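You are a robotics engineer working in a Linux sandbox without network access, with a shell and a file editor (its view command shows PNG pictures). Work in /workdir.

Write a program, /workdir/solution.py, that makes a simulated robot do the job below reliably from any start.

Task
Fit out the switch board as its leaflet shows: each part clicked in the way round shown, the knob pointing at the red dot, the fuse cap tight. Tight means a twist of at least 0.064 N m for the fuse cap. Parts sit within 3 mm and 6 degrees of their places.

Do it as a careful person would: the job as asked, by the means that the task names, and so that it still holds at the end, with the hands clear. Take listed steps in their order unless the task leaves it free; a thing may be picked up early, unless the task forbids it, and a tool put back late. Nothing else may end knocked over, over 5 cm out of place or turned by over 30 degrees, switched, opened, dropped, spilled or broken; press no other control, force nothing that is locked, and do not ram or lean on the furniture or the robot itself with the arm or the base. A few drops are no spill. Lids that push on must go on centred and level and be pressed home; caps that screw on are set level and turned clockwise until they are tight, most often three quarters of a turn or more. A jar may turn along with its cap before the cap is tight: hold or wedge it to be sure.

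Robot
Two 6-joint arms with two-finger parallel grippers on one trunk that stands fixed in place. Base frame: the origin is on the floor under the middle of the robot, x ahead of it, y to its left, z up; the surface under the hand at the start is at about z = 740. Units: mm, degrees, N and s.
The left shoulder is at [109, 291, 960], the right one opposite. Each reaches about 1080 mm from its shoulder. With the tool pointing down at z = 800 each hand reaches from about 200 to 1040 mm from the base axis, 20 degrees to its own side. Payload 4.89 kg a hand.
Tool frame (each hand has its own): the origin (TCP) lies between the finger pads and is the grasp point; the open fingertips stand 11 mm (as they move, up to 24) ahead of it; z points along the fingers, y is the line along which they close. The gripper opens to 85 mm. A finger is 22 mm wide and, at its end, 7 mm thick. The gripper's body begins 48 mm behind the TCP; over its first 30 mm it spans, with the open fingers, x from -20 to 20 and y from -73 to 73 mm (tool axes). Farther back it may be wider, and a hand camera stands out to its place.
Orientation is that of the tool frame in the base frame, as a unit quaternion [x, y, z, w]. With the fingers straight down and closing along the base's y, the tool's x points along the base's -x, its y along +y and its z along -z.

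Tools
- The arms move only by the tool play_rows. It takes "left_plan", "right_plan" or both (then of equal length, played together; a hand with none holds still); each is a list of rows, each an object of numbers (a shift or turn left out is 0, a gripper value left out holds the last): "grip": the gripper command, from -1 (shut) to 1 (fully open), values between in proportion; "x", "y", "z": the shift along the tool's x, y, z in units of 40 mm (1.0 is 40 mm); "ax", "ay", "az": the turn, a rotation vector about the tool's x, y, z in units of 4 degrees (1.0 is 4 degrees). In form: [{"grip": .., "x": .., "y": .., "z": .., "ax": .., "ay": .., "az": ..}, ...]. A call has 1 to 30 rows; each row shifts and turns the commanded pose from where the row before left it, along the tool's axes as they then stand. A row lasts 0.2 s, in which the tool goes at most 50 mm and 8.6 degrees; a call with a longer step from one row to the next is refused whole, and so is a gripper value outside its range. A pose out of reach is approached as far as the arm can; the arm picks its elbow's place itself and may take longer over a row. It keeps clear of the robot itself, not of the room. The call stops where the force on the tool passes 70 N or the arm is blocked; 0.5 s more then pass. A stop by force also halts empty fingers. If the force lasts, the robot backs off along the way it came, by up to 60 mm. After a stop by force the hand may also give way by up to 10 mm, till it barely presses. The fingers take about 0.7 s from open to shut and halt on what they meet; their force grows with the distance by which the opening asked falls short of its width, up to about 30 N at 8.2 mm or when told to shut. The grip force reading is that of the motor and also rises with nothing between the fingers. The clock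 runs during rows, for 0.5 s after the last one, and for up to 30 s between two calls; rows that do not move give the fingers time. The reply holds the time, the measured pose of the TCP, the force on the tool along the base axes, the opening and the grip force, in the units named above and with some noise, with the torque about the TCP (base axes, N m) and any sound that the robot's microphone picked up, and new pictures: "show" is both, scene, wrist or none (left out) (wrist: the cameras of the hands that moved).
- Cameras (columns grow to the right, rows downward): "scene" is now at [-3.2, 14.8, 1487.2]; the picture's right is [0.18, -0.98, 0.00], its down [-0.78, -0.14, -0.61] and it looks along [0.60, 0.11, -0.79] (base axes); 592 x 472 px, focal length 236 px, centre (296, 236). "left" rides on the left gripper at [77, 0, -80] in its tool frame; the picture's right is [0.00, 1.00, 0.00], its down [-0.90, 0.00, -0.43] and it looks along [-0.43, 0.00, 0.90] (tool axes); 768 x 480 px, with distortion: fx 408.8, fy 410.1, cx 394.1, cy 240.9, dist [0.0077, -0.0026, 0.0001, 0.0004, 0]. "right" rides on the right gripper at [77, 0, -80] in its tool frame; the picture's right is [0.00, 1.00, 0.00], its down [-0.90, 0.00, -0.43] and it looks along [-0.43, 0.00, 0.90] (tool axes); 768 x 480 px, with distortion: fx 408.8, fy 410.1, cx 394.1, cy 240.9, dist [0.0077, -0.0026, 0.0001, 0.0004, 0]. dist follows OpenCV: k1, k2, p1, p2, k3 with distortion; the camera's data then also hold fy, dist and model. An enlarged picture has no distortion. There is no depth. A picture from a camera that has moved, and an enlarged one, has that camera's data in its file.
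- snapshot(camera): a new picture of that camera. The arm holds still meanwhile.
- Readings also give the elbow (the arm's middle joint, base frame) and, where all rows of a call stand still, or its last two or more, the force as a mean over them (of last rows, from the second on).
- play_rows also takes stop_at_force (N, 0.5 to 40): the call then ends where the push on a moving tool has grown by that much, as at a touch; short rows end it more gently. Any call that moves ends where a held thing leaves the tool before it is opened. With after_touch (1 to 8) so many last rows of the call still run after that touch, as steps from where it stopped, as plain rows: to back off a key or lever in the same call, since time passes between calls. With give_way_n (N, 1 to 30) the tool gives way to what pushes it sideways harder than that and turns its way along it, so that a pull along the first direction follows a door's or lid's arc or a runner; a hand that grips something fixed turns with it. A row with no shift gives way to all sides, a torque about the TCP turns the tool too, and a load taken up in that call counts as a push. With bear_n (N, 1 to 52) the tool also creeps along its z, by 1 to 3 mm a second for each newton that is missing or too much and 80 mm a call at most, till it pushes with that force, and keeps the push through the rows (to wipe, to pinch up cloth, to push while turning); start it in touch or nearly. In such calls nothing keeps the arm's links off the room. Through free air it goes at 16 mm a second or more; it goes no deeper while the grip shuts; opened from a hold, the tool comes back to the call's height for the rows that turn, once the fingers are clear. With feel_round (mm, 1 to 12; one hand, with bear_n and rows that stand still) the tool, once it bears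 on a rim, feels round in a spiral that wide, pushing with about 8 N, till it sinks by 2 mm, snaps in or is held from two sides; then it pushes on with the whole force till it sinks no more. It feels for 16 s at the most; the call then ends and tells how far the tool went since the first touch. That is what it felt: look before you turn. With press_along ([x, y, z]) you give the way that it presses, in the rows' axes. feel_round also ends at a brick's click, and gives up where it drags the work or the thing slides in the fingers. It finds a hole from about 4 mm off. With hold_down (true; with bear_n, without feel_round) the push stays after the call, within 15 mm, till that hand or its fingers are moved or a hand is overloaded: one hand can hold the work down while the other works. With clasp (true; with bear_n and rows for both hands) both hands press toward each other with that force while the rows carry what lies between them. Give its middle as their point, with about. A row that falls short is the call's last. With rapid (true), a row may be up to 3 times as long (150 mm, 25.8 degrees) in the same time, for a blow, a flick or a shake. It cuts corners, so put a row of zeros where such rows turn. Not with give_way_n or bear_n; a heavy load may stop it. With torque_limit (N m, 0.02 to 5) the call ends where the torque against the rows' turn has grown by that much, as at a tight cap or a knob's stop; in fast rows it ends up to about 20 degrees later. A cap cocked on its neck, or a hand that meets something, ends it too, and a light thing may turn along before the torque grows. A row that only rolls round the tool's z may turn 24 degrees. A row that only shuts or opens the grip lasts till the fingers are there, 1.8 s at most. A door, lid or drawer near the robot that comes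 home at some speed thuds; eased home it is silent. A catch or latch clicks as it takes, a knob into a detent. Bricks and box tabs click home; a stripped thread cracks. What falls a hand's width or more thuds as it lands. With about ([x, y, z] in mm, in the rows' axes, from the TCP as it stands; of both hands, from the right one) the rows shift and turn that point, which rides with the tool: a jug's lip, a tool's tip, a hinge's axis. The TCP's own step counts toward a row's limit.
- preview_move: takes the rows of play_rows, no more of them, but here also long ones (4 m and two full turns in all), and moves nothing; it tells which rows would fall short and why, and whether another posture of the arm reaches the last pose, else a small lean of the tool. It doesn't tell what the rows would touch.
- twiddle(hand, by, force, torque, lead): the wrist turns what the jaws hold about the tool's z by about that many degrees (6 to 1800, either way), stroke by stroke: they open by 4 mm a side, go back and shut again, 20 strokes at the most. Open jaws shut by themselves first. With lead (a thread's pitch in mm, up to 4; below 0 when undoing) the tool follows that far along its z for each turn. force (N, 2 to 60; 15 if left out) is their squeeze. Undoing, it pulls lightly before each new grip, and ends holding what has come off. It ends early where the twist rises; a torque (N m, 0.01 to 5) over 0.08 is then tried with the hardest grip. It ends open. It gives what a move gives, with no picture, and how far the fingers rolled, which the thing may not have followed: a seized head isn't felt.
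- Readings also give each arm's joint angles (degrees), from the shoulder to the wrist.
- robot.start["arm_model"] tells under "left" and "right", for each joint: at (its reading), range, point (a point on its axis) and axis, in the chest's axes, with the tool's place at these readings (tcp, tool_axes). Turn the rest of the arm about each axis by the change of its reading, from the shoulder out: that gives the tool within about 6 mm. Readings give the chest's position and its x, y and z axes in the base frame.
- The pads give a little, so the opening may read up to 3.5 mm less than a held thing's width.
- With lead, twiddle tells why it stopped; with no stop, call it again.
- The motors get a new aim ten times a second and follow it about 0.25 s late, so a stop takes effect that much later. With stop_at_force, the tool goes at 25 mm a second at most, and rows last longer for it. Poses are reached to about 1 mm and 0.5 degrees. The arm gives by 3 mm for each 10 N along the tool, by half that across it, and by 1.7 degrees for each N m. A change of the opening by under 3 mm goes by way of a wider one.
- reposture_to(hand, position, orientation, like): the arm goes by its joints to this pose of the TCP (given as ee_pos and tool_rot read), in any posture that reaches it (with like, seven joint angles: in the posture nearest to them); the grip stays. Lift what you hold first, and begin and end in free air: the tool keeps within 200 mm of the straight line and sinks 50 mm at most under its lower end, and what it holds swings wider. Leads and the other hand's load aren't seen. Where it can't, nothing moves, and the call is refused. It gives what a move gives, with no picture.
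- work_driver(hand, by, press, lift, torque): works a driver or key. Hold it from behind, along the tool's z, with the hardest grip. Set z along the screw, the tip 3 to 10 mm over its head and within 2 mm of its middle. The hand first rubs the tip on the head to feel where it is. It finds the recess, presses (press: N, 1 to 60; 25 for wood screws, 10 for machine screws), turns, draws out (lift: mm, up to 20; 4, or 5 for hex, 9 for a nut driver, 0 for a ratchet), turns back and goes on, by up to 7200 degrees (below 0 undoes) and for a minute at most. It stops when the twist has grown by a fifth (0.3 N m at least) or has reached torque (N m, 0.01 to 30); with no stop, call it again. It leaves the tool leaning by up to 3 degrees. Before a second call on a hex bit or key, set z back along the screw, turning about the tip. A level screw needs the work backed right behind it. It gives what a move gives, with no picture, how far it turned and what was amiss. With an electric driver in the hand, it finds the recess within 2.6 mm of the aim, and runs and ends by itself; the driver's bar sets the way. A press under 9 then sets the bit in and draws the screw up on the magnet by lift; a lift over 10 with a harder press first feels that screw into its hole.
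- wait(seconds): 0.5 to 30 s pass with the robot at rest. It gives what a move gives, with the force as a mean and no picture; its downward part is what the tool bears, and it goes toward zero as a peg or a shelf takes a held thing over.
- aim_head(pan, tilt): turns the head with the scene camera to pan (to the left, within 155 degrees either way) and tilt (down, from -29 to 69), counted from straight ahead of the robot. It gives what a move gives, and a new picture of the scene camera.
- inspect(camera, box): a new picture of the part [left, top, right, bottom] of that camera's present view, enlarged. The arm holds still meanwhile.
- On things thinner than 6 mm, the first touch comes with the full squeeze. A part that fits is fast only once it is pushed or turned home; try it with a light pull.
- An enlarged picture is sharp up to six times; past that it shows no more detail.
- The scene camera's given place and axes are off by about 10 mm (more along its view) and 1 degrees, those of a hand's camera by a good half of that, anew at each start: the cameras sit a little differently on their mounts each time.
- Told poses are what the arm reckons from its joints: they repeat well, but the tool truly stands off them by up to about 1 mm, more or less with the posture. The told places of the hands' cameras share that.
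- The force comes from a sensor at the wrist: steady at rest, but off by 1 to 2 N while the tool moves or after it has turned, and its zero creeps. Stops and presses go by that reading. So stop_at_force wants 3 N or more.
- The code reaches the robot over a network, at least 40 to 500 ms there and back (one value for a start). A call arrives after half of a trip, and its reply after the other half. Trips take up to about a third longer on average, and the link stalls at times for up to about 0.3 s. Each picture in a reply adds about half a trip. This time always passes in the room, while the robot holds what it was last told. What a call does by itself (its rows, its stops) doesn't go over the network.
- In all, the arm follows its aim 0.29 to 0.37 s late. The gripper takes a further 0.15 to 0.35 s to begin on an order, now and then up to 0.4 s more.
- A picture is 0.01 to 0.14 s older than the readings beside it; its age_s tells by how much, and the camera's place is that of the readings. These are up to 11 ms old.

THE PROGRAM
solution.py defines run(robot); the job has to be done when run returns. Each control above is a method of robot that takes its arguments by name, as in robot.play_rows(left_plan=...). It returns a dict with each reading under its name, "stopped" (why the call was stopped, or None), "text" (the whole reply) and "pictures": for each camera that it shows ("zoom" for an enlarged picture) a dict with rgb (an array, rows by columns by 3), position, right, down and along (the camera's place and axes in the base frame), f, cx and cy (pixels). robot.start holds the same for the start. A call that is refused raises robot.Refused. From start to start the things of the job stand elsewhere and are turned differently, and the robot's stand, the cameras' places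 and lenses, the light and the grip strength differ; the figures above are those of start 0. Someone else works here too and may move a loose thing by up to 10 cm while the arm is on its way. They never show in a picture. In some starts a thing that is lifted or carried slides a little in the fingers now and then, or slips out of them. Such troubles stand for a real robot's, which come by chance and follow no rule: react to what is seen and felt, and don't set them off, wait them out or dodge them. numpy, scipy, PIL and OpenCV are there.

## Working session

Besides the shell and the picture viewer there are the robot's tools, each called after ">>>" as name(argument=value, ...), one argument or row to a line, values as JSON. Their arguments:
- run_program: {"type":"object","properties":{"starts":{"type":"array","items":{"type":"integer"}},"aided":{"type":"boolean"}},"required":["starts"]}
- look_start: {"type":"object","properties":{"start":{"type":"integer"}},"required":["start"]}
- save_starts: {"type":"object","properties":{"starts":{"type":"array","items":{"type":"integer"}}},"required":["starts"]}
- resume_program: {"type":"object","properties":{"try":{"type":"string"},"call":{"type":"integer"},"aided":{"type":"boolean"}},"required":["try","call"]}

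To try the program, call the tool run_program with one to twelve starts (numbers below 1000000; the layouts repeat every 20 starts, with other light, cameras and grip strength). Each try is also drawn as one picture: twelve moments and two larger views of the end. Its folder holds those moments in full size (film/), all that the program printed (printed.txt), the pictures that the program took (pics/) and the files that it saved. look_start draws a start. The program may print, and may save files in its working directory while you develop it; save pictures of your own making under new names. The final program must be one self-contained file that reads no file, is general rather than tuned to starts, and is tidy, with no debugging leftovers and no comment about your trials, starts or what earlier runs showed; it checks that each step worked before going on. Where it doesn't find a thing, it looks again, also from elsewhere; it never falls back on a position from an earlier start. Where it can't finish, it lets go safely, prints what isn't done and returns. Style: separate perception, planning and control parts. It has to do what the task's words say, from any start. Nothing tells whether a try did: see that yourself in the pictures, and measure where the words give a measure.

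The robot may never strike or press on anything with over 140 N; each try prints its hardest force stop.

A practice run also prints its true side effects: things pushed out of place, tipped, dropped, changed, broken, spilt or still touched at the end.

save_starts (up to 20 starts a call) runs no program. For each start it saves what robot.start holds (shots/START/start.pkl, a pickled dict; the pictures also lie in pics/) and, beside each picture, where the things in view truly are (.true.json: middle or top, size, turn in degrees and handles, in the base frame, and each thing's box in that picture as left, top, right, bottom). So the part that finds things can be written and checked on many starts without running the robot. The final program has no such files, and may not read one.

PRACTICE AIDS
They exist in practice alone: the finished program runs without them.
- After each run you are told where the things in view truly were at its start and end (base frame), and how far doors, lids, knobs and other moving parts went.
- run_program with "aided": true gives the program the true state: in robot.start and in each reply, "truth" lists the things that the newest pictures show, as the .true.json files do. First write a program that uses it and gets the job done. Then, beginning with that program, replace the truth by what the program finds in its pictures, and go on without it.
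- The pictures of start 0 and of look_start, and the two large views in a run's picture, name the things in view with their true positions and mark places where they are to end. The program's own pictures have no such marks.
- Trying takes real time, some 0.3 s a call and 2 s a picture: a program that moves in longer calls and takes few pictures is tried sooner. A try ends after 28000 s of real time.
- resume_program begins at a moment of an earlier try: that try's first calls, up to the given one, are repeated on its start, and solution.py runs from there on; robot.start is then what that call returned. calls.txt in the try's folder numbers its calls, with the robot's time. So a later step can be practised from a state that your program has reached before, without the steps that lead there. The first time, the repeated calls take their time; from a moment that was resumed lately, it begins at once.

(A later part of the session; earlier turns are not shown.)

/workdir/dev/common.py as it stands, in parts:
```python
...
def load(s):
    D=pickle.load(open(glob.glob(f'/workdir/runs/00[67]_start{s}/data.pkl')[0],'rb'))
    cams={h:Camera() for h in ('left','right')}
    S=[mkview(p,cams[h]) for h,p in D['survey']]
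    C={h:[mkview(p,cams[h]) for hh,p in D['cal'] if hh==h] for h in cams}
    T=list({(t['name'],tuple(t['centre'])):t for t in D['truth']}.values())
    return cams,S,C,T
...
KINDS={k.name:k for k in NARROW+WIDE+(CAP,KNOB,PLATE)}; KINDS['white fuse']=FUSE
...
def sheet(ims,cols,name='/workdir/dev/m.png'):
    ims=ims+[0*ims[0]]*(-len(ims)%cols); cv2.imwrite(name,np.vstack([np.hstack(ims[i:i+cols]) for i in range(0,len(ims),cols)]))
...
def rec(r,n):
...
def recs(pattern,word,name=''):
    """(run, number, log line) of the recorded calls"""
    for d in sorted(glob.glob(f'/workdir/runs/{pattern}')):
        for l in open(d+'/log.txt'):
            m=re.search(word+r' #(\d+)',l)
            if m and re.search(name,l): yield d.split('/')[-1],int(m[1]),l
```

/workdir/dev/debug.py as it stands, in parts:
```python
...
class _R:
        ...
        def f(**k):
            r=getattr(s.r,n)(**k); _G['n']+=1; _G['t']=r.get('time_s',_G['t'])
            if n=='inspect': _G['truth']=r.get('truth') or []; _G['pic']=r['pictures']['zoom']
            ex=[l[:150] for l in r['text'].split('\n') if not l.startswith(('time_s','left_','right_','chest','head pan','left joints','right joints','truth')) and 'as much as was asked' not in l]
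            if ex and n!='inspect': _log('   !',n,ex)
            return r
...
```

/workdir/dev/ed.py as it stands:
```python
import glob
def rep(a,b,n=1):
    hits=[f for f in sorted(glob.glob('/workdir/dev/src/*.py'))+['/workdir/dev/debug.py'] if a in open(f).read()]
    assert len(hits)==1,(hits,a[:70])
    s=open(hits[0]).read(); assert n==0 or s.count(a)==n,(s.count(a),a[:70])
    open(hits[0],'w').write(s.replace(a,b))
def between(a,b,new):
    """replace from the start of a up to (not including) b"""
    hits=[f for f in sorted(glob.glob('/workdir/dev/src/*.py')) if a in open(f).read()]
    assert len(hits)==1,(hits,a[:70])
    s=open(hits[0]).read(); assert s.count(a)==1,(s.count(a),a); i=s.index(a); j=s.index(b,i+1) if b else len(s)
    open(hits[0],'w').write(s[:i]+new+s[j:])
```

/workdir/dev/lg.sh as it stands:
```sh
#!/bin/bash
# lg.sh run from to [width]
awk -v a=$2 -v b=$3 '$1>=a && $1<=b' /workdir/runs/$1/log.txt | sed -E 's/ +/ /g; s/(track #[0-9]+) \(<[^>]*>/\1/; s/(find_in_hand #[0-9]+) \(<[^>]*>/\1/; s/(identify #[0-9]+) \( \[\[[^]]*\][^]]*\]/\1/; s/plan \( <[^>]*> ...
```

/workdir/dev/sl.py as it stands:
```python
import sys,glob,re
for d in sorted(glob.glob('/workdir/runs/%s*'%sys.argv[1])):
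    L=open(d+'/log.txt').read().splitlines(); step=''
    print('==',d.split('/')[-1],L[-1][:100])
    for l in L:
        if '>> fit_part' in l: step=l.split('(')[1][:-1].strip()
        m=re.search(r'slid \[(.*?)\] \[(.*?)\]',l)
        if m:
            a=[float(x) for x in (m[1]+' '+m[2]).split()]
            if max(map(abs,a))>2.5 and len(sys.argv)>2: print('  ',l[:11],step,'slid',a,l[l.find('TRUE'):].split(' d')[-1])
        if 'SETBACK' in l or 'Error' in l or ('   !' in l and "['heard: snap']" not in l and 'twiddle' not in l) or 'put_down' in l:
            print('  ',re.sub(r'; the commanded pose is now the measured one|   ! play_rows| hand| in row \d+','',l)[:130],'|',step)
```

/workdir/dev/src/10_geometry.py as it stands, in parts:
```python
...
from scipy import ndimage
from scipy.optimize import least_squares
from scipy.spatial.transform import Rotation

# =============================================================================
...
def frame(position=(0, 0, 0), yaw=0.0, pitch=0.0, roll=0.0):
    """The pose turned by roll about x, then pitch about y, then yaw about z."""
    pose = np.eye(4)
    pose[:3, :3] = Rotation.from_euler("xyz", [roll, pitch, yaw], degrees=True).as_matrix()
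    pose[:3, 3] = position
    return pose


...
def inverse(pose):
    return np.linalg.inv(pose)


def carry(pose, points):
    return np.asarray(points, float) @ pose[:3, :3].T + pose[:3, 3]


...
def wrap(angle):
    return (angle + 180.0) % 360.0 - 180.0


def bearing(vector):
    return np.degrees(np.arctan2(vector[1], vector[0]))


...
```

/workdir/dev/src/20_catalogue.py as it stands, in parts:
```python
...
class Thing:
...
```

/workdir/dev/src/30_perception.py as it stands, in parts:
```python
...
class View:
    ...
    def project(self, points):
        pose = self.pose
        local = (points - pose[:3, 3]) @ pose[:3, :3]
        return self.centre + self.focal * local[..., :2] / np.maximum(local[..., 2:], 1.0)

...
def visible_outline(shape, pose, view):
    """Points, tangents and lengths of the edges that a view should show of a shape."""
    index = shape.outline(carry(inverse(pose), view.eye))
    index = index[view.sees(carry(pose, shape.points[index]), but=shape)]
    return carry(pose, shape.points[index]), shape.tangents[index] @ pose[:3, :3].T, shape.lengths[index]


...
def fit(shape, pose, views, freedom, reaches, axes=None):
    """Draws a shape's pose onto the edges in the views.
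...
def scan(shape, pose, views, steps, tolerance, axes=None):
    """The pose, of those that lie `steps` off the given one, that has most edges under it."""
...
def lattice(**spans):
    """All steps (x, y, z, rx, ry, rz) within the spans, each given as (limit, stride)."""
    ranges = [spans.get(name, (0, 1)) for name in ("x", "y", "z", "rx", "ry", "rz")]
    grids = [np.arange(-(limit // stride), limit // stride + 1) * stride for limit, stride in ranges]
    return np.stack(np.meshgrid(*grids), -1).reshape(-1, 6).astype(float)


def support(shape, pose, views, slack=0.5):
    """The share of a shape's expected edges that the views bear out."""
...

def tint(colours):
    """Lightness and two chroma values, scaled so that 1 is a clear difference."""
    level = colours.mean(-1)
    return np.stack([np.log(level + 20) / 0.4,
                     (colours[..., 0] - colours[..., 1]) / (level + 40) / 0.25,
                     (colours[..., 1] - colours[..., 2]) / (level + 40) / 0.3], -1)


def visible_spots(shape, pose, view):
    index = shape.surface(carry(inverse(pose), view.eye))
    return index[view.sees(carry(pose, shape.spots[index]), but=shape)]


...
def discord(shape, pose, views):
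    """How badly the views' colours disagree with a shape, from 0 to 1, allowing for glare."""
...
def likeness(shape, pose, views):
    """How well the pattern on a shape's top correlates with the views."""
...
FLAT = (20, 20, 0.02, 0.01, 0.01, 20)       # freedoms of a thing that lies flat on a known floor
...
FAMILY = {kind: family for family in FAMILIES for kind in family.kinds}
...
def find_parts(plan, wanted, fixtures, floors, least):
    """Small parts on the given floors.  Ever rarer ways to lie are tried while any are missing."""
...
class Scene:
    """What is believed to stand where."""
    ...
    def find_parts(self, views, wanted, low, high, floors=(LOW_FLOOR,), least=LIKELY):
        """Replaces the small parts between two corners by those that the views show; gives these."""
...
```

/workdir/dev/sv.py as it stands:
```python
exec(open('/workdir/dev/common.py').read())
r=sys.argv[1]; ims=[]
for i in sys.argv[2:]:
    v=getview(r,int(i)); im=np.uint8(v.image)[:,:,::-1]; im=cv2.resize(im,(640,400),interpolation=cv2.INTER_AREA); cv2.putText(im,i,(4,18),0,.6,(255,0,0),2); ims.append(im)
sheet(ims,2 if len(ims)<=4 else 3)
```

```bash
cd /workdir; python3 dev/sl.py 023 | grep -v "torque grew"; cat runs/023_*/printed.txt
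```

```text
== 023_start24  347  713.1 END 14 12 0 cpu 56
== 023_start26 1101 3064.3 END 8 8 0 cpu 640
    198  423.1 SETBACK the blank module is not where it was seen | blank module
    214  493.5 >> put_down ( L [[404.6  87.7 777.9] y0.0 t0.0]) | blank module
    230  538.6 >> put_down ( L [[324.6  27.7 777.9] y0.0 t0.0]) | blank module
    244  578.7 >> put_down ( L [[444.6   7.7 777.9] y0.0 t0.0]) | blank module
    260  623.0 >> put_down ( L [[344.6  67.7 777.9] y0.0 t0.0]) | blank module
    274  664.2 >> put_down ( L [[444.6  67.7 777.9] y0.0 t0.0]) | blank module
    290  708.5 >> put_down ( L [[324.6  67.7 777.9] y0.0 t0.0]) | blank module
    304  749.6 >> put_down ( L [[444.6  67.7 777.9] y0.0 t0.0]) | blank module
    320  793.6 >> put_down ( L [[324.6  67.7 777.9] y0.0 t0.0]) | blank module
    334  834.6 >> put_down ( L [[444.6  67.7 777.9] y0.0 t0.0]) | blank module
    350  879.9 >> put_down ( L [[424.6 -32.3 777.9] y0.0 t0.0]) | blank module
    354  889.2 SETBACK the blank module cannot be got hold of | blank module
    365  932.0 >> put_down ( L [[324.6 -52.3 777.9] y0.0 t0.0]) | blank module
    379  972.7 >> put_down ( L [[424.6 -52.3 777.9] y0.0 t0.0]) | blank module
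    395 1016.6 >> put_down ( L [[324.6 -52.3 777.9] y0.0 t0.0]) | blank module
    409 1057.6 >> put_down ( L [[424.6 -52.3 777.9] y0.0 t0.0]) | blank module
    425 1101.5 >> put_down ( L [[324.6 -52.3 777.9] y0.0 t0.0]) | blank module
    439 1142.7 >> put_down ( L [[424.6 -52.3 777.9] y0.0 t0.0]) | blank module
    455 1186.3 >> put_down ( L [[324.6 -52.3 777.9] y0.0 t0.0]) | blank module
    469 1226.6 >> put_down ( L [[424.6 -52.3 777.9] y0.0 t0.0]) | blank module
    485 1269.8 >> put_down ( L [[324.6 -52.3 777.9] y0.0 t0.0]) | blank module
    499 1312.9 >> put_down ( L [[424.6 -52.3 777.9] y0.0 t0.0]) | blank module
    503 1322.5 SETBACK the blank module cannot be got hold of | blank module
    514 1364.7 >> put_down ( L [[324.6 -52.3 777.9] y0.0 t0.0]) | blank module
    528 1405.7 >> put_down ( L [[424.6 -52.3 777.9] y0.0 t0.0]) | blank module
    544 1449.4 >> put_down ( L [[324.6 -52.3 777.9] y0.0 t0.0]) | blank module
    558 1489.6 >> put_down ( L [[424.6 -52.3 777.9] y0.0 t0.0]) | blank module
    574 1532.8 >> put_down ( L [[324.6 -52.3 777.9] y0.0 t0.0]) | blank module
    588 1572.9 >> put_down ( L [[424.6 -52.3 777.9] y0.0 t0.0]) | blank module
    604 1616.8 >> put_down ( L [[324.6 -52.3 777.9] y0.0 t0.0]) | blank module
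    618 1657.4 >> put_down ( L [[424.6 -52.3 777.9] y0.0 t0.0]) | blank module
    634 1701.3 >> put_down ( L [[324.6 -52.3 777.9] y0.0 t0.0]) | blank module
    648 1742.6 >> put_down ( L [[424.6 -52.3 777.9] y0.0 t0.0]) | blank module
    652 1752.2 SETBACK the blank module cannot be got hold of | blank module
    663 1794.6 >> put_down ( L [[324.6 -52.3 777.9] y0.0 t0.0]) | blank module
    677 1837.8 >> put_down ( L [[424.6 -52.3 777.9] y0.0 t0.0]) | blank module
    693 1882.3 >> put_down ( L [[324.6 -52.3 777.9] y0.0 t0.0]) | blank module
    707 1923.5 >> put_down ( L [[424.6 -52.3 777.9] y0.0 t0.0]) | blank module
    723 1968.1 >> put_down ( L [[324.6 -52.3 777.9] y0.0 t0.0]) | blank module
    737 2010.9 >> put_down ( L [[424.6 -52.3 777.9] y0.0 t0.0]) | blank module
    753 2055.3 >> put_down ( L [[324.6 -52.3 777.9] y0.0 t0.0]) | blank module
    767 2096.7 >> put_down ( L [[424.6 -52.3 777.9] y0.0 t0.0]) | blank module
    783 2141.2 >> put_down ( L [[324.6 -52.3 777.9] y0.0 t0.0]) | blank module
    797 2182.2 >> put_down ( L [[424.6 -52.3 777.9] y0.0 t0.0]) | blank module
    801 2191.4 SETBACK the blank module cannot be got hold of | blank module
    812 2232.7 >> put_down ( L [[324.6 -52.3 777.9] y0.0 t0.0]) | blank module
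    826 2273.7 >> put_down ( L [[424.6 -52.3 777.9] y0.0 t0.0]) | blank module
    842 2317.5 >> put_down ( L [[324.6 -52.3 777.9] y0.0 t0.0]) | blank module
    856 2361.3 >> put_down ( L [[424.6 -52.3 777.9] y0.0 t0.0]) | blank module
    872 2404.8 >> put_down ( L [[324.6 -52.3 777.9] y0.0 t0.0]) | blank module
    886 2446.0 >> put_down ( L [[424.6 -52.3 777.9] y0.0 t0.0]) | blank module
    902 2490.3 >> put_down ( L [[324.6 -52.3 777.9] y0.0 t0.0]) | blank module
    916 2531.7 >> put_down ( L [[424.6 -52.3 777.9] y0.0 t0.0]) | blank module
    932 2575.7 >> put_down ( L [[324.6 -52.3 777.9] y0.0 t0.0]) | blank module
    946 2616.7 >> put_down ( L [[424.6 -52.3 777.9] y0.0 t0.0]) | blank module
    950 2626.5 SETBACK the blank module cannot be got hold of | blank module
    961 2667.4 >> put_down ( L [[324.6 -52.3 777.9] y0.0 t0.0]) | blank module
    975 2708.0 >> put_down ( L [[424.6 -52.3 777.9] y0.0 t0.0]) | blank module
    991 2751.4 >> put_down ( L [[324.6 -52.3 777.9] y0.0 t0.0]) | blank module
   1005 2792.2 >> put_down ( L [[424.6 -52.3 777.9] y0.0 t0.0]) | blank module
   1021 2835.9 >> put_down ( L [[324.6 -52.3 777.9] y0.0 t0.0]) | blank module
   1035 2878.6 >> put_down ( L [[424.6 -52.3 777.9] y0.0 t0.0]) | blank module
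   1051 2922.1 >> put_down ( L [[324.6 -52.3 777.9] y0.0 t0.0]) | blank module
   1065 2964.0 >> put_down ( L [[424.6 -52.3 777.9] y0.0 t0.0]) | blank module
   1081 3007.6 >> put_down ( L [[324.6 -52.3 777.9] y0.0 t0.0]) | blank module
   1095 3048.7 >> put_down ( L [[424.6 -52.3 777.9] y0.0 t0.0]) | blank module
   1099 3058.0 SETBACK the blank module cannot be got hold of | blank module
== 023_start28  352  673.6 END 14 12 0 cpu 57
    321  620.6 SETBACK the regulator knob is not where it was seen | regulator knob
== 023_start31  382  804.0 END 14 12 0 cpu 70
    115  248.6 SETBACK the light switch is not where it was seen | light switch
    133  298.2 >> put_down ( L [[384.6 300.8 779.7] y90.0 t45.0]) | light switch
== 023_start34  386  756.5 END 14 12 0 cpu 86
    155  314.7 >> put_down ( L [[492.  -13.2 766.1] y90.0 t2.0]) | indicator lamp
    171  354.9 >> put_down ( L [[412.    9.7 769.1] y-90.0 t45.0]) | indicator lamp
== 023_start36  323  755.8 END 14 12 0 cpu 55
    204  469.1  ['left out of reach, approached as far as the arm can: row 4 (row 4: joint 3 at its end (1 is at the shoulder); short | blank module
== 023_start38 1956 3578.5 END 3 3 0 cpu 821
    361  665.6 SETBACK the light switch cannot be got hold of | light switch
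    621 1142.7 SETBACK the light switch cannot be got hold of | light switch
    892 1630.6 SETBACK the light switch cannot be got hold of | light switch
   1157 2108.2 SETBACK the light switch cannot be got hold of | light switch
   1430 2603.6 SETBACK the light switch cannot be got hold of | light switch
   1689 3068.9 SETBACK the light switch cannot be got hold of | light switch
   1954 3574.5 SETBACK the light switch cannot be got hold of | light switch
== 023_start39  351  690.4 END 14 12 0 cpu 71
    119  241.7 >> put_down ( L [[411.4  92.2 779.7] y60.0 t45.0]) | light switch
Stopped because the blank module cannot be got hold of. Not fitted: blank module, socket module, face plate, fuse, fuse cap, regulator knob.
Stopped because the light switch cannot be got hold of. Not fitted: light switch, fan regulator, indicator lamp, fuse holder, power switch, blank module, socket module, face plate, fuse, fuse cap, regulator knob.
```

```bash
cd /workdir && python3 - <<'P'
s=open('dev/sl.py').read()
s=s.replace("step=''\n","step=''; k=0\n").replace("            print('  ',re.sub","            k+=1\n            if k<=14 and 'torque grew' not in l: print('  ',re.sub")
open('dev/sl.py','w').write(s)
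P
dev/lg.sh 023_start26 194 232 210 | grep -v feel; echo; dev/lg.sh 023_start38 98 165 330 | head -24; grep -h "out of reach" runs/023_start36/log.txt
```

```text
 195 418.1 ! play_rows ['heard: snap']
 196 419.7 press ( L power switch) -> -1.24 
 196 419.7 >> fit_part ( blank module)
 196 419.7 plan -> (T(c3.5 s1 w45 o57 [[ 617.6 -135.7 791.9] y82.0 t0.0] [[607.4 6.5 840.4] y92.0 t0.0]) True) 
 198 423.1 identify #32 (v47)) -> <blank module [ 617.7 -139.8 744. ] y79.8 t0.0 s0.14> TRUE regulator knob d[102.7 -3.8 9. ] y27.0 t0 
 198 423.1 SETBACK the blank module is not where it was seen
 198 423.1 >> recover ()
 207 444.6 find_board #33 ( (v48 v49 v50) P) -> None <P [640.3 63.7 740. ] y-88.1 t0.0 s0.87> 
 207 444.6 find_parts #34 -> (<regulator knob [ 515.2 -136.1 744. ] y27.2 t0.0 s0.86> <fan regulator [592.2 -12.5 829. ] y1.5 t180.0 s0.43> <indicator lamp [ 754.9 -138.2 753.6] y-190.0 t86.4 s0.40> <fuse [ 530
 207 444.6 >> fit_part ( blank module)
 207 444.6 plan -> (T(c0.2 s1 w45 o57 [[660.7 518.6 777.9] y49.8 t0.0] [[404.6 87.7 777.9] y0.0 t0.0]) False) cpu3.8
 210 481.4 identify #35 (v51)) -> <blank module [660.4 519.1 740. ] y49.9 t0.0 s0.76> TRUE blank module d[ 0.4 0.1 -0. ] y50.0 t0 
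 210 481.4 plan -> (T(c0.0 s1 w45 o57 [[660.4 519.1 777.9] y49.9 t0.0] [[404.6 87.7 777.9] y0.0 t0.0]) False) cpu3.4
 213 491.7 grasp (L <blank module [ 0.3 0. 37.6] y0.0 t180.0 s1.00> 45) -> None 44.8 
 214 493.5 >> put_down ( L [[404.6 87.7 777.9] y0.0 t0.0])
 218 504.8 >> inspect ( <blank module [404.2 87.8 740. ] y0.0 t0.1 s0.42>)
 224 518.0 find_parts #36 -> (<blank module [404.1 88.1 740. ] y0.0 t0.0 s0.66>) (<blank module [404.1 88.1 740. ] y0.0 t0.0 s0.66> <regulator knob [ 515.2 -136.1 744. ] y27.2 t0.0 s0.86> <fan regulator [592.2 
 224 518.0 plan -> (T(c0.2 s1 w45 o57 [[404.1 88.1 777.9] y0.0 t0.0] [[324.6 27.7 777.9] y0.0 t0.0]) False) cpu3.4
 226 526.6 identify #37 (v55)) -> <blank module [403.8 87.9 740. ] y-0.0 t0.0 s0.72> TRUE blank module d[-0.2 -0.1 -0. ] y0.0 t0 
 226 526.6 plan -> (T(c0.0 s1 w45 o57 [[403.8 87.9 777.9] y-0.0 t0.0] [[324.6 27.7 777.9] y0.0 t0.0]) False) cpu3.5
 229 536.8 grasp (L <blank module [-0. 0. 37.4] y0.0 t180.0 s1.00> 45) -> None 44.8 
 230 538.6 >> put_down ( L [[324.6 27.7 777.9] y0.0 t0.0])

 98 197.3 find_in_hand #15 v31) -> <light switch [ 0.4 0.1 38.4] y-180.0 t179.7 s0.93> slid [-0. 0.1 0.5] [-0.2 0.2 -0. ] TRUE light switch d[-0.6 0.1 0.1] y-90.0 t0 
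 98 197.3 track #16 (v30 v31)) -> <P [628. 60.3 740. ] y-90.1 t0.0 s0.95> TRUE P d[-0.1 0.2 7.5] y-90.0 t0 
 98 197.3 aim ( L light switch) -> [[662.9 71.8 813.5] y89.9 t0.3] 
 101 202.0 feel (L [[662.9 71.8 810.5] y89.9 t0.3] 6) -> True at [-0.1 0. 15.9] [ 0.1 -0.1 -0.4] F[0.3, -0.2, -0.3] 
 106 210.4 ! play_rows ['heard: snap']
 106 210.4 feel (L [[662.9 71.4 823.8] y89.9 t0.0] 22.00) -> False at [ 1.1 -0.3 9.4] [0.1 0. 0.2] F[-1.9, 2.1, 19.3] 
 107 211.7 press ( L light switch) -> -1.64 
 107 211.7 >> fit_part ( light switch)
 107 211.7 plan -> (T(c0.8 s1 w45 o57 [[368.2 388.7 777.9] y26.9 t0.0] [[662.9 48.9 830.4] y89.9 t0.0]) True) 
 109 215.4 identify #17 (v32)) -> <blank module [368.5 388.3 740. ] y-153.3 t0.0 s0.71> TRUE light switch d[-0.5 0.3 -2. ] y-153.0 t0 
 109 215.4 >> inspect ( <blank module [652.5 493.8 740. ] y13.4 t0.0 s0.62>)
 115 227.2 find_parts #18 -> (<blank module [652.3 493.6 740. ] y13.6 t0.0 s0.78>) (<blank module [652.3 493.6 740. ] y13.6 t0.0 s0.78> <indicator lamp [530.8 286.6 744. ] y-0.9 t0.0 s1.02> <fan regulator [732. 382.9 744. ] y-23.2 t0.0 s1.00> <socket module [481.6 174.8 740. ] y3.5 t0.0 s0.99> <regulator knob [ 548.5 -124.9 744.
 137 257.4 find_parts #19 -> (<fan regulator [731.6 383. 744. ] y-23.1 t0.0 s1.06> <socket module [481.6 174.9 740. ] y3.9 t0.0 s0.99> <light switch [368.2 388.4 740. ] y-152.9 t0.0 s0.94> <indicator lamp [530.6 286.7 744. ] y-0.8 t0.0 s0.90> <regulator knob [ 548.3 -124.7 744. ] y-61.0 t0.0 s0.88> <power switch [623.6 313.8 744
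 137 257.4 plan -> (T(c0.5 s1 w45 o57 [[368.2 388.4 777.9] y27.1 t0.0] [[662.9 48.9 830.4] y89.9 t0.0]) True) 
 139 268.3 identify #20 (v46)) -> <blank module [368.6 388. 740. ] y-153.3 t0.0 s0.72> TRUE light switch d[-0.4 -0. -2. ] y-153.0 t0 
 139 268.3 >> inspect ( <blank module [653. 494. 740.] y13.2 t0.0 s0.56>)
 145 280.3 find_parts #21 -> (<blank module [652.4 493.4 740. ] y13.4 t0.0 s0.76>) (<blank module [652.4 493.4 740. ] y13.4 t0.0 s0.76> <fan regulator [731.6 383. 744. ] y-23.1 t0.0 s1.06> <socket module [481.6 174.9 740. ] y3.9 t0.0 s0.99> <indicator lamp [530.6 286.7 744. ] y-0.8 t0.0 s0.90> <regulator knob [ 548.3 -124.7 744.
 204  469.1    ! play_rows ['left hand out of reach, approached as far as the arm can: row 4 (row 4: joint 3 at its end (1 is at the shoulder); short by 32.0 mm and 0.0 degrees)']
```

```bash
cd /workdir && grep -h "find_parts #[789] " runs/023_start26/log.txt | sed 's/) (.*//; s/> </>\n</g' | cut -c1-80;  python3 dev/sv.py 023_start26 47 48 49 50; cp dev/m.png dev/m1.png; python3 dev/sv.py 023_start38 32 46; python3 - <<'P'
import cv2,numpy as np
a=cv2.imread('/workdir/dev/m1.png'); b=cv2.imread('/workdir/dev/m.png'); print(a.shape,b.shape)
w=max(a.shape[1],b.shape[1]); p=lambda x:np.pad(x,((0,0),(0,w-x.shape[1]),(0,0)))
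cv2.imwrite('/workdir/dev/m.png',cv2.resize(np.vstack([p(a),p(b)]),None,fx=.75,fy=.75,interpolation=cv2.INTER_AREA))
P
```

```text
  51  110.4 find_parts #7  -> (<fan regulator [710.7 385.4 744. ] y-90.1 t0.0 s0
<indicator lamp [432.4 254.8 740. ] y-220.5 t0.0 s0.95>
<socket module [710.6 295.2 744. ] y-89.9 t0.0 s0.92>
<light switch [540.6 313.6 744. ] y-90.0 t0.0 s0.91>
<light switch [624.5 367.5 744. ] y-90.1 t0.0 s0.90>
<light switch [624.5 260.4 744. ] y-90.0 t0.0 s0.89>
<fuse holder [635.6 413.5 744. ] y-106.3 t0.0 s0.82>
<regulator knob [ 515.3 -135.9  744. ] y27.9 t0.0 s0.78>
<power switch [624.4 313.6 744. ] y-90.1 t0.0 s0.76>
<light switch [518.6 424.3 744. ] y-177.0 t0.0 s0.76>
<blank module [660.7 518.6 740. ] y49.8 t0.0 s0.57>
<blank module [ 617.6 -135.7  744. ] y82.0 t0.0 s0.57>
<fuse cap [ 494.5 -317.7  744. ] y-1.1 t0.0 s0.53>
<blank module [ 687.2 -144.1  744. ] y82.3 t0.0 s0.36>
<fuse cap [ 652.8 -506.6  740. ] y-0.0 t0.0 s0.33>
<fuse [ 530.8 -214.5  744. ] y-95.5 t0.0 s0.55>
(800, 1280, 3) (400, 1280, 3)
```

View /workdir/dev/m.png

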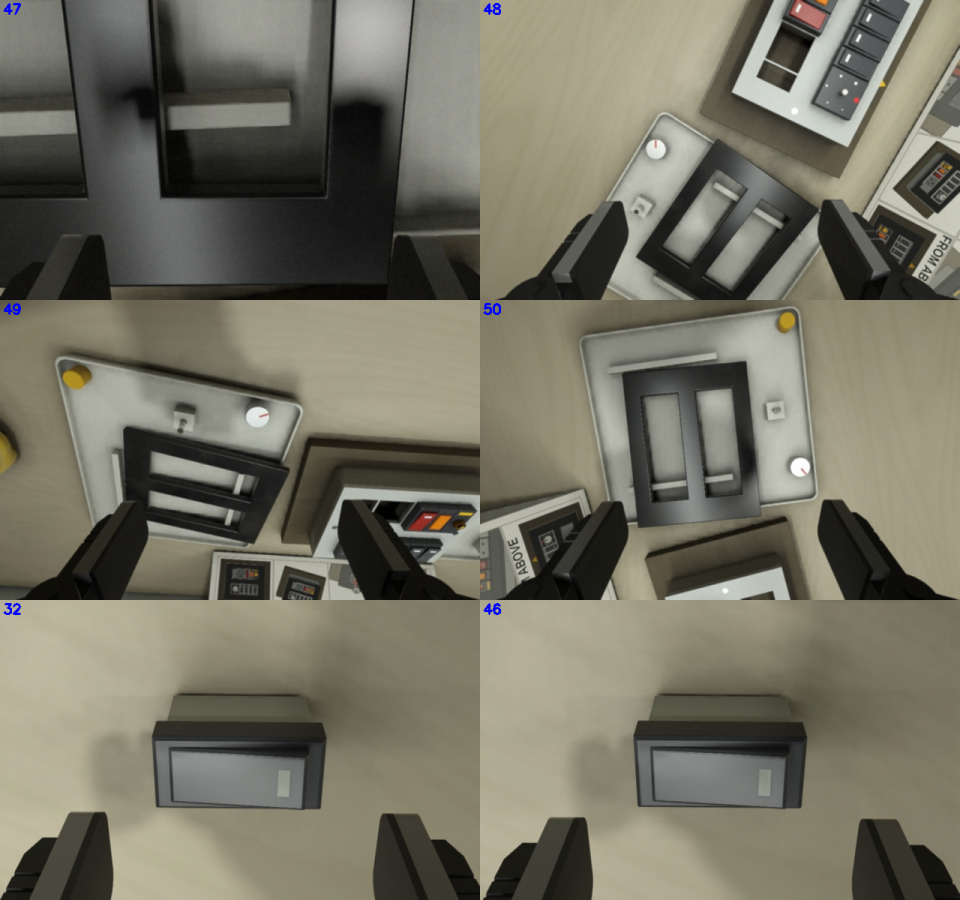

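```bash
cd /workdir && python3 - <<'P'
exec(open('dev/ed.py').read())
rep('''def tint(colours):''','''def clutter(shape, pose, views):
    """The length of the edges that the views show on a shape where it has none, for each mm that it has."""
    stray, own = 0.0, 10.0
    for view in views:
        eye = carry(inverse(pose), view.eye)
        sight = eye - shape.points
        facing = np.maximum((sight * shape.left).sum(1), (sight * shape.right).sum(1)) > 0
        points, steps = shape.points[facing], shape.tangents[facing] * shape.lengths[facing, None]
        edges = view.project(carry(pose, np.vstack([points + share * steps for share in (-0.33, 0, 0.33)])))
        spots = view.project(carry(pose, shape.spots[visible_spots(shape, pose, view)]))
        if len(spots) < 8:
            continue
        pixels, _, strengths = view.edgels
        near = ((pixels > edges.min(0)) & (pixels < edges.max(0))).all(1)
        to_edge, to_spot = (cKDTree(known).query(pixels[near])[0] for known in (edges, spots))
        scale = view.scale(carry(pose, shape.middle))
        stray += strengths[near][(to_edge > max(1.0 * scale, 2)) & (to_spot < np.minimum(to_edge + scale, 2.2 * scale))].sum() / scale
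        own += visible_outline(shape, pose, view)[2].sum()
    return stray / own


def tint(colours):''')
rep("from scipy.optimize import least_squares\n","from scipy.optimize import least_squares\nfrom scipy.spatial import cKDTree\n")
P
cat > dev/t12.py <<'P'
exec(open('/workdir/dev/common.py').read())
# features of every option at hover views and at the survey's candidates
rows=[]
def feats(k,p,views): return [support(k.shape,p,views),discord(k.shape,p,views),likeness(k.shape,p,views),clutter(k.shape,p,views)]
def label(k,p,T):
    t=Thing(k,p); G=[g for g in T if g['name'] in KINDS and g['name']!='face plate']
    if not G: return 0
    g=min(G,key=lambda g:np.linalg.norm(t.middle-g['centre']))
    if np.linalg.norm(t.middle-g['centre'])>6 or FAMILY[KINDS[g['name']]] is not FAMILY[k] or abs(t.tilt-g['tilt'])>25: return 0
    if KINDS[g['name']] is not k: return 1
    if t.tilt>20: return 3
    return 3 if min(abs(wrap(bearing(p[:3,0])-g['yaw']+x)) for x in k.turns)<8 else 2
_id=identify
def identify(family,pose,views,freedom=FLAT):
    p=scan(family.outline,pose,views,lattice(x=(7,1),y=(7,1),rz=(4,4)),0.8); p=fit(family.outline,p,views,freedom,(1.5,1))
    r=_id(family,pose,views,freedom)
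    if r is None: return r
    T=[g for v in views for g in v.truth]
    opts=[(k,p@frame(yaw=t)) for k in family.kinds for t in family.turns if t==0 or t not in k.turns] if len(family.kinds)>1 else [(r.kind,r.pose)]
    rows.append((tag,[(k.name,Thing(k,q).tilt,label(k,q,T),feats(k,q,views)) for k,q in opts]))
    return r
seen=set()
for pat in ('022_*','023_*'):
    for r,n,l in recs(pat,'identify'):
        if n>60: continue
        tag=('hover',r,n); identify(*rec(r,n))
    for r,n,l in recs(pat,'find_parts'):
        if n>(40 if '38' not in r else 21): continue
        a=rec(r,n); tag=('survey' if len(a[1])>3 else 'near',r,n); Scene.find_parts(*a)
pickle.dump(rows,open('/tmp/rows.pkl','wb')); print(len(rows))
P
time python3 dev/t12.py
```

```text
700
real	7m38.018s
user	7m34.522s
sys	0m1.341s
```

```bash
cd /workdir && cat > dev/t13.py <<'P'
import pickle,numpy as np,itertools
np.set_printoptions(precision=2,suppress=True,linewidth=170)
rows=pickle.load(open('/tmp/rows.pkl','rb'))
for mode in ('hover','survey','near'):
    for lab in (3,2,1,0):
        F=np.array([o[3] for t,os in rows if t[0]==mode for o in os if o[2]==lab])
        if len(F): print(mode,lab,len(F),*[np.percentile(F[:,i],[2,50,98]) for i in range(4)])
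def ev(w,show=False):
    sc=lambda f:f[0]-w[0]*f[1]+w[1]*(f[2]-.5)-w[2]*f[3]
    mar=[];tr=[];ph=[]
    for t,os in rows:
        good=[sc(o[3]) for o in os if o[2]==3]; bad=[sc(o[3]) for o in os if o[2] in(1,2)]
        if good and bad and os[0][1]<20: mar.append((round(max(good)-max(bad),2),t,[o[0] for o in os if o[2]==3][0]))
        if good: tr.append((round(max(good),2),t,[o[0] for o in os if o[2]==3][0],round(os[0][1])))
        if not good and not bad: o=max(os,key=lambda o:sc(o[3])); ph.append((round(sc(o[3]),2),t,o[0],round(o[1]),np.array(o[3])))
    mar.sort();tr.sort();ph.sort(key=lambda x:-x[0])
    print(w,'margin',[float(m[0]) for m in mar[:5]],'true',np.percentile([x[0] for x in tr],[0,2,5,10,50]),'phantom',np.percentile([x[0] for x in ph],[100,98,95,90,50]))
    if show:
        for x in mar[:4]+tr[:10]+ph[:12]: print('   ',*x)
for w in [(.8,.6,0),(.8,.6,.5),(.8,.6,1),(.6,.4,1),(.6,.3,.7),(.8,.3,1),(.5,.3,1.5)]: ev(w)
ev((.6,.4,1),True)
P
python3 dev/t13.py
```

```text
hover 3 185 [0.82 0.9  0.95] [0.08 0.23 0.41] [0.45 0.86 0.99] [0.01 0.39 1.35]
hover 2 149 [0.67 0.82 0.89] [0.23 0.3  0.47] [-0.17  0.29  0.49] [0.16 0.51 0.91]
hover 1 864 [0.53 0.77 0.95] [0.27 0.4  0.56] [-0.5   0.12  0.52] [0.11 0.69 1.64]
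hover 0 16 [0.37 0.44 0.54] [0.4  0.52 0.69] [-0.26  0.5   0.5 ] [0.88 1.09 1.62]
survey 3 155 [0.64 0.81 0.92] [0.08 0.18 0.36] [0.5  0.88 0.98] [0.   0.04 0.18]
survey 2 151 [0.6  0.74 0.85] [0.24 0.32 0.55] [-0.07  0.19  0.46] [0.07 0.12 0.29]
survey 1 736 [0.48 0.7  0.91] [0.17 0.41 0.64] [-0.52  0.1   0.52] [0.01 0.17 0.61]
survey 0 1335 [0.33 0.44 0.58] [0.26 0.53 0.81] [-0.33  0.12  0.5 ] [0.07 0.33 0.75]
near 3 27 [0.59 0.74 0.85] [0.05 0.12 0.34] [-0.26  0.5   0.97] [0.03 0.22 0.72]
near 2 10 [0.6  0.66 0.78] [0.25 0.34 0.44] [-0.02  0.08  0.44] [0.12 0.23 0.49]
near 1 140 [0.4  0.64 0.81] [0.17 0.36 0.64] [-0.43  0.11  0.5 ] [0.07 0.23 0.67]
near 0 838 [0.29 0.38 0.56] [0.18 0.48 0.67] [-0.27  0.5   0.5 ] [0.05 0.43 1.21]
(0.8, 0.6, 0) margin [-0.03, -0.03, -0.02, -0.02, -0.02] true [0.47 0.52 0.59 0.64 0.88] phantom [ 0.46  0.35  0.28  0.22 -0.05]
(0.8, 0.6, 0.5) margin [0.01, 0.01, 0.02, 0.02, 0.04] true [-0.05  0.03  0.31  0.49  0.75] phantom [ 0.4   0.31  0.18  0.09 -0.25]
(0.8, 0.6, 1) margin [-0.32, -0.31, -0.28, -0.23, -0.23] true [-0.71 -0.63 -0.18  0.16  0.65] phantom [ 0.39  0.23  0.11 -0.01 -0.4 ]
(0.6, 0.4, 1) margin [-0.38, -0.36, -0.32, -0.32, -0.31] true [-0.65 -0.58 -0.12  0.15  0.65] phantom [ 0.43  0.27  0.16  0.07 -0.26]
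(0.6, 0.3, 0.7) margin [-0.2, -0.17, -0.16, -0.16, -0.15] true [-0.25 -0.19  0.13  0.34  0.66] phantom [ 0.43  0.32  0.2   0.12 -0.14]
(0.8, 0.3, 1) margin [-0.39, -0.33, -0.33, -0.31, -0.28] true [-0.71 -0.63 -0.18  0.1   0.58] phantom [ 0.39  0.23  0.11 -0.01 -0.33]
(0.5, 0.3, 1.5) margin [-0.76, -0.7, -0.69, -0.68, -0.67] true [-1.31 -1.19 -0.59 -0.18  0.61] phantom [ 0.44  0.25  0.14  0.03 -0.32]
(0.6, 0.4, 1) margin [-0.38, -0.36, -0.32, -0.32, -0.31] true [-0.65 -0.58 -0.12  0.15  0.65] phantom [ 0.43  0.27  0.16  0.07 -0.26]
    -0.38 ('hover', '023_start36', 32) blank module
    -0.36 ('hover', '023_start26', 35) blank module
    -0.32 ('hover', '023_start26', 47) blank module
    -0.32 ('hover', '023_start39', 36) blank module
    -0.65 ('hover', '023_start26', 47) blank module 0
    -0.64 ('hover', '023_start26', 53) blank module 0
    -0.64 ('hover', '023_start26', 58) blank module 0
    -0.63 ('hover', '023_start26', 41) blank module 0
    -0.62 ('hover', '023_start26', 49) blank module 0
    -0.6 ('hover', '023_start26', 37) blank module 0
    -0.58 ('hover', '023_start26', 35) blank module 0
    -0.58 ('hover', '023_start26', 43) blank module 0
    -0.58 ('hover', '023_start26', 60) blank module 0
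    -0.57 ('hover', '023_start26', 56) blank module 0
    0.43 ('survey', '023_start34', 7) blank module 180 [0.53 0.16 0.5  0.01]
    0.36 ('survey', '023_start34', 7) fuse cap 0 [0.63 0.22 0.5  0.14]
    0.35 ('near', '023_start26', 34) socket module 180 [0.66 0.3  0.5  0.13]
    0.35 ('survey', '023_start38', 19) blank module 180 [0.53 0.22 0.5  0.04]
    0.34 ('survey', '022_start20', 9) blank module 180 [0.46 0.18 0.5  0.02]
    0.34 ('survey', '023_start26', 7) fuse cap 90 [0.52 0.3  0.5  0.  ]
    0.32 ('survey', '023_start36', 7) fuse cap 0 [0.55 0.26 0.5  0.08]
    0.26 ('survey', '023_start24', 7) fuse cap 0 [0.58 0.31 0.5  0.14]
    0.25 ('survey', '023_start26', 7) fuse cap 0 [0.51 0.23 0.5  0.12]
    0.25 ('near', '023_start39', 35) power switch 180 [0.53 0.17 0.5  0.18]
    0.25 ('near', '023_start39', 35) power switch 180 [0.54 0.18 0.5  0.18]
    0.23 ('survey', '023_start39', 7) fuse cap 0 [0.49 0.23 0.5  0.12]
```

```bash
cd /workdir && cat > dev/t14.py <<'P'
exec(open('/workdir/dev/common.py').read())
ims=[]
for r,n in [('023_start26',35),('023_start36',32),('023_start38',17),('022_start21',47)]:
    fam,pose,views=rec(r,n); v=views[0]; im=np.uint8(v.image.clip(0,255))[:,:,::-1].copy()
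    P,_,S=v.edgels; sl=S/(1-S)
    for p,s in zip(P.astype(int),sl): im[p[1],p[0]]=(0,0,255) if s>3 else (0,255,255) if s>1.5 else (255,0,0)
    print(v.size,v.faint,v.scale(pose[:3,3]))
    ims.append(cv2.resize(im,(640,400),interpolation=cv2.INTER_AREA))
sheet(ims,2)
P
python3 dev/t14.py
```

```text
[768 480] 3.2438362 4.987006490612075
[768 480] 2.0176835 5.084008866116138
[768 480] 2.0 5.092142572675908
[768 480] 2.261677 8.109662345726738
```

View /workdir/dev/m.png

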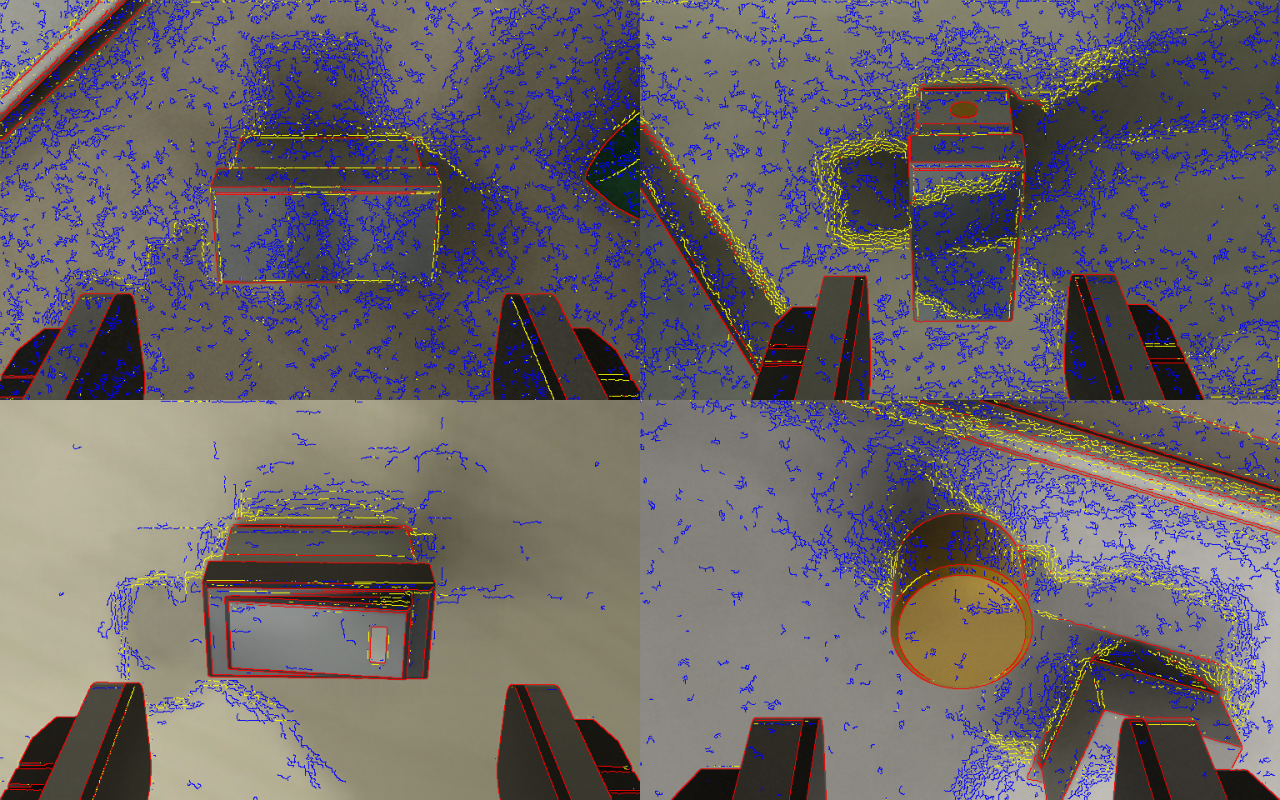

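```bash
cd /workdir && python3 - <<'P'
exec(open('dev/ed.py').read())
between('''def clutter(shape, pose, views):''','def tint(','''def clutter(shape, pose, views):
    """The length of the clear edges seen on a shape where it has none, for each mm of its own."""
    stray, own = 0.0, 10.0
    for view in views:
        spots = view.project(carry(pose, shape.spots[visible_spots(shape, pose, view)]))
        if len(spots) < 8:
            continue
        sight = carry(inverse(pose), view.eye) - shape.points
        facing = np.maximum((sight * shape.left).sum(1), (sight * shape.right).sum(1)) > 0
        points, steps = shape.points[facing], shape.tangents[facing] * shape.lengths[facing, None] / 3
        edges = view.project(carry(pose, np.vstack([points - steps, points, points + steps])))
        pixels, _, strengths = view.edgels
        pixels = pixels[(strengths > 0.75) & ((pixels > edges.min(0)) & (pixels < edges.max(0))).all(1)]
        scale = view.scale(carry(pose, shape.middle))
        to_edge, to_spot = (cKDTree(known).query(pixels)[0] / scale for known in (edges, spots))
        stray += ((to_edge > max(1, 2 / scale)) & (to_spot < 2.2)).sum() / scale
        own += visible_outline(shape, pose, view)[2].sum()
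    return stray / own


''')
P
sed -i "s/for pat in ('022_\*','023_\*'):/for pat in sys.argv[2:]:/; s#/tmp/rows.pkl#/tmp/rows'+sys.argv[1]+'.pkl#" dev/t12.py
(python3 dev/t12.py a '022_*' '023_start2[48]' & python3 dev/t12.py b '023_start3*' '023_start26'; wait)
sed -i "s#^rows=.*#rows=sum((pickle.load(open(f'/tmp/rows{x}.pkl','rb')) for x in 'ab'),[])#" dev/t13.py; python3 dev/t13.py
```

```text
260
440
hover 3 185 [0.82 0.9  0.95] [0.08 0.23 0.41] [0.45 0.86 0.99] [0.   0.   0.24]
hover 2 149 [0.67 0.82 0.89] [0.23 0.3  0.47] [-0.17  0.29  0.49] [0.05 0.15 0.35]
hover 1 864 [0.53 0.77 0.95] [0.27 0.4  0.56] [-0.5   0.12  0.52] [0.   0.27 0.93]
hover 0 16 [0.37 0.44 0.54] [0.4  0.52 0.69] [-0.26  0.5   0.5 ] [0.16 0.22 0.3 ]
survey 3 155 [0.64 0.81 0.92] [0.08 0.18 0.36] [0.5  0.88 0.98] [0.   0.   0.05]
survey 2 151 [0.6  0.74 0.85] [0.24 0.32 0.55] [-0.07  0.19  0.46] [0.01 0.09 0.18]
survey 1 736 [0.48 0.7  0.91] [0.17 0.41 0.64] [-0.52  0.1   0.52] [0.   0.14 0.53]
survey 0 1335 [0.33 0.44 0.58] [0.26 0.53 0.81] [-0.33  0.12  0.5 ] [0.   0.23 0.64]
near 3 27 [0.59 0.74 0.85] [0.05 0.12 0.34] [-0.26  0.5   0.97] [0.   0.01 0.13]
near 2 10 [0.6  0.66 0.78] [0.25 0.34 0.44] [-0.02  0.08  0.44] [0.04 0.13 0.31]
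near 1 140 [0.4  0.64 0.81] [0.17 0.36 0.64] [-0.43  0.11  0.5 ] [0.   0.04 0.51]
near 0 838 [0.29 0.38 0.56] [0.18 0.48 0.67] [-0.27  0.5   0.5 ] [0.01 0.27 0.84]
(0.8, 0.6, 0) margin [-0.03, -0.03, -0.02, -0.02, -0.02] true [0.47 0.52 0.59 0.64 0.88] phantom [ 0.46  0.35  0.28  0.22 -0.05]
(0.8, 0.6, 0.5) margin [0.02, 0.04, 0.05, 0.05, 0.05] true [0.47 0.52 0.58 0.63 0.87] phantom [ 0.46  0.33  0.24  0.15 -0.18]
(0.8, 0.6, 1) margin [0.02, 0.05, 0.05, 0.07, 0.08] true [0.45 0.49 0.55 0.59 0.86] phantom [ 0.46  0.32  0.21  0.1  -0.29]
(0.6, 0.4, 1) margin [0.01, 0.03, 0.03, 0.06, 0.07] true [0.45 0.55 0.59 0.63 0.84] phantom [ 0.5   0.37  0.26  0.17 -0.15]
(0.6, 0.3, 0.7) margin [0.01, 0.03, 0.03, 0.04, 0.05] true [0.48 0.55 0.61 0.65 0.8 ] phantom [ 0.5   0.38  0.27  0.2  -0.07]
(0.8, 0.3, 1) margin [0.02, 0.04, 0.04, 0.06, 0.06] true [0.35 0.48 0.53 0.58 0.76] phantom [ 0.46  0.32  0.21  0.1  -0.23]
(0.5, 0.3, 1.5) margin [0.01, 0.02, 0.03, 0.03, 0.03] true [0.33 0.5  0.57 0.63 0.81] phantom [ 0.52  0.37  0.28  0.19 -0.15]
(0.6, 0.4, 1) margin [0.01, 0.03, 0.03, 0.06, 0.07] true [0.45 0.55 0.59 0.63 0.84] phantom [ 0.5   0.37  0.26  0.17 -0.15]
    0.01 ('survey', '023_start36', 7) power switch
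    0.03 ('survey', '022_start23', 8) power switch
    0.03 ('survey', '023_start24', 7) power switch
    0.06 ('survey', '023_start38', 7) power switch
    0.45 ('near', '023_start34', 25) fuse holder 0
    0.49 ('hover', '022_start27', 27) fuse holder 0
    0.49 ('survey', '022_start20', 9) blank module 0
    0.5 ('near', '023_start39', 35) blank module 0
    0.51 ('survey', '023_start34', 7) blank module 0
    0.51 ('survey', '023_start34', 7) fuse holder 0
    0.55 ('survey', '023_start26', 7) fuse cap 0
    0.55 ('survey', '023_start39', 7) blank module 0
    0.57 ('hover', '023_start24', 26) fuse holder 0
    0.57 ('hover', '023_start31', 47) fuse 0
    0.5 ('survey', '023_start34', 7) fuse cap 0 [0.63 0.22 0.5  0.  ]
    0.44 ('near', '023_start39', 35) blank module 180 [0.52 0.12 0.5  0.01]
    0.44 ('near', '023_start39', 35) blank module 180 [0.53 0.12 0.5  0.02]
    0.43 ('survey', '023_start34', 7) blank module 180 [0.53 0.16 0.5  0.01]
    0.4 ('survey', '023_start24', 7) fuse cap 0 [0.58 0.31 0.5  0.  ]
    0.4 ('survey', '023_start36', 7) fuse cap 0 [0.55 0.26 0.5  0.  ]
    0.38 ('near', '023_start26', 34) socket module 180 [0.66 0.3  0.5  0.1 ]
    0.37 ('survey', '023_start26', 7) fuse cap 0 [0.51 0.23 0.5  0.  ]
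    0.35 ('survey', '022_start20', 9) blank module 180 [0.46 0.18 0.5  0.  ]
    0.35 ('survey', '023_start34', 7) fuse cap 0 [0.53 0.24 0.5  0.04]
    0.35 ('survey', '023_start38', 19) blank module 180 [0.53 0.22 0.5  0.05]
    0.34 ('survey', '023_start39', 7) fuse cap 0 [0.49 0.23 0.5  0.01]
```

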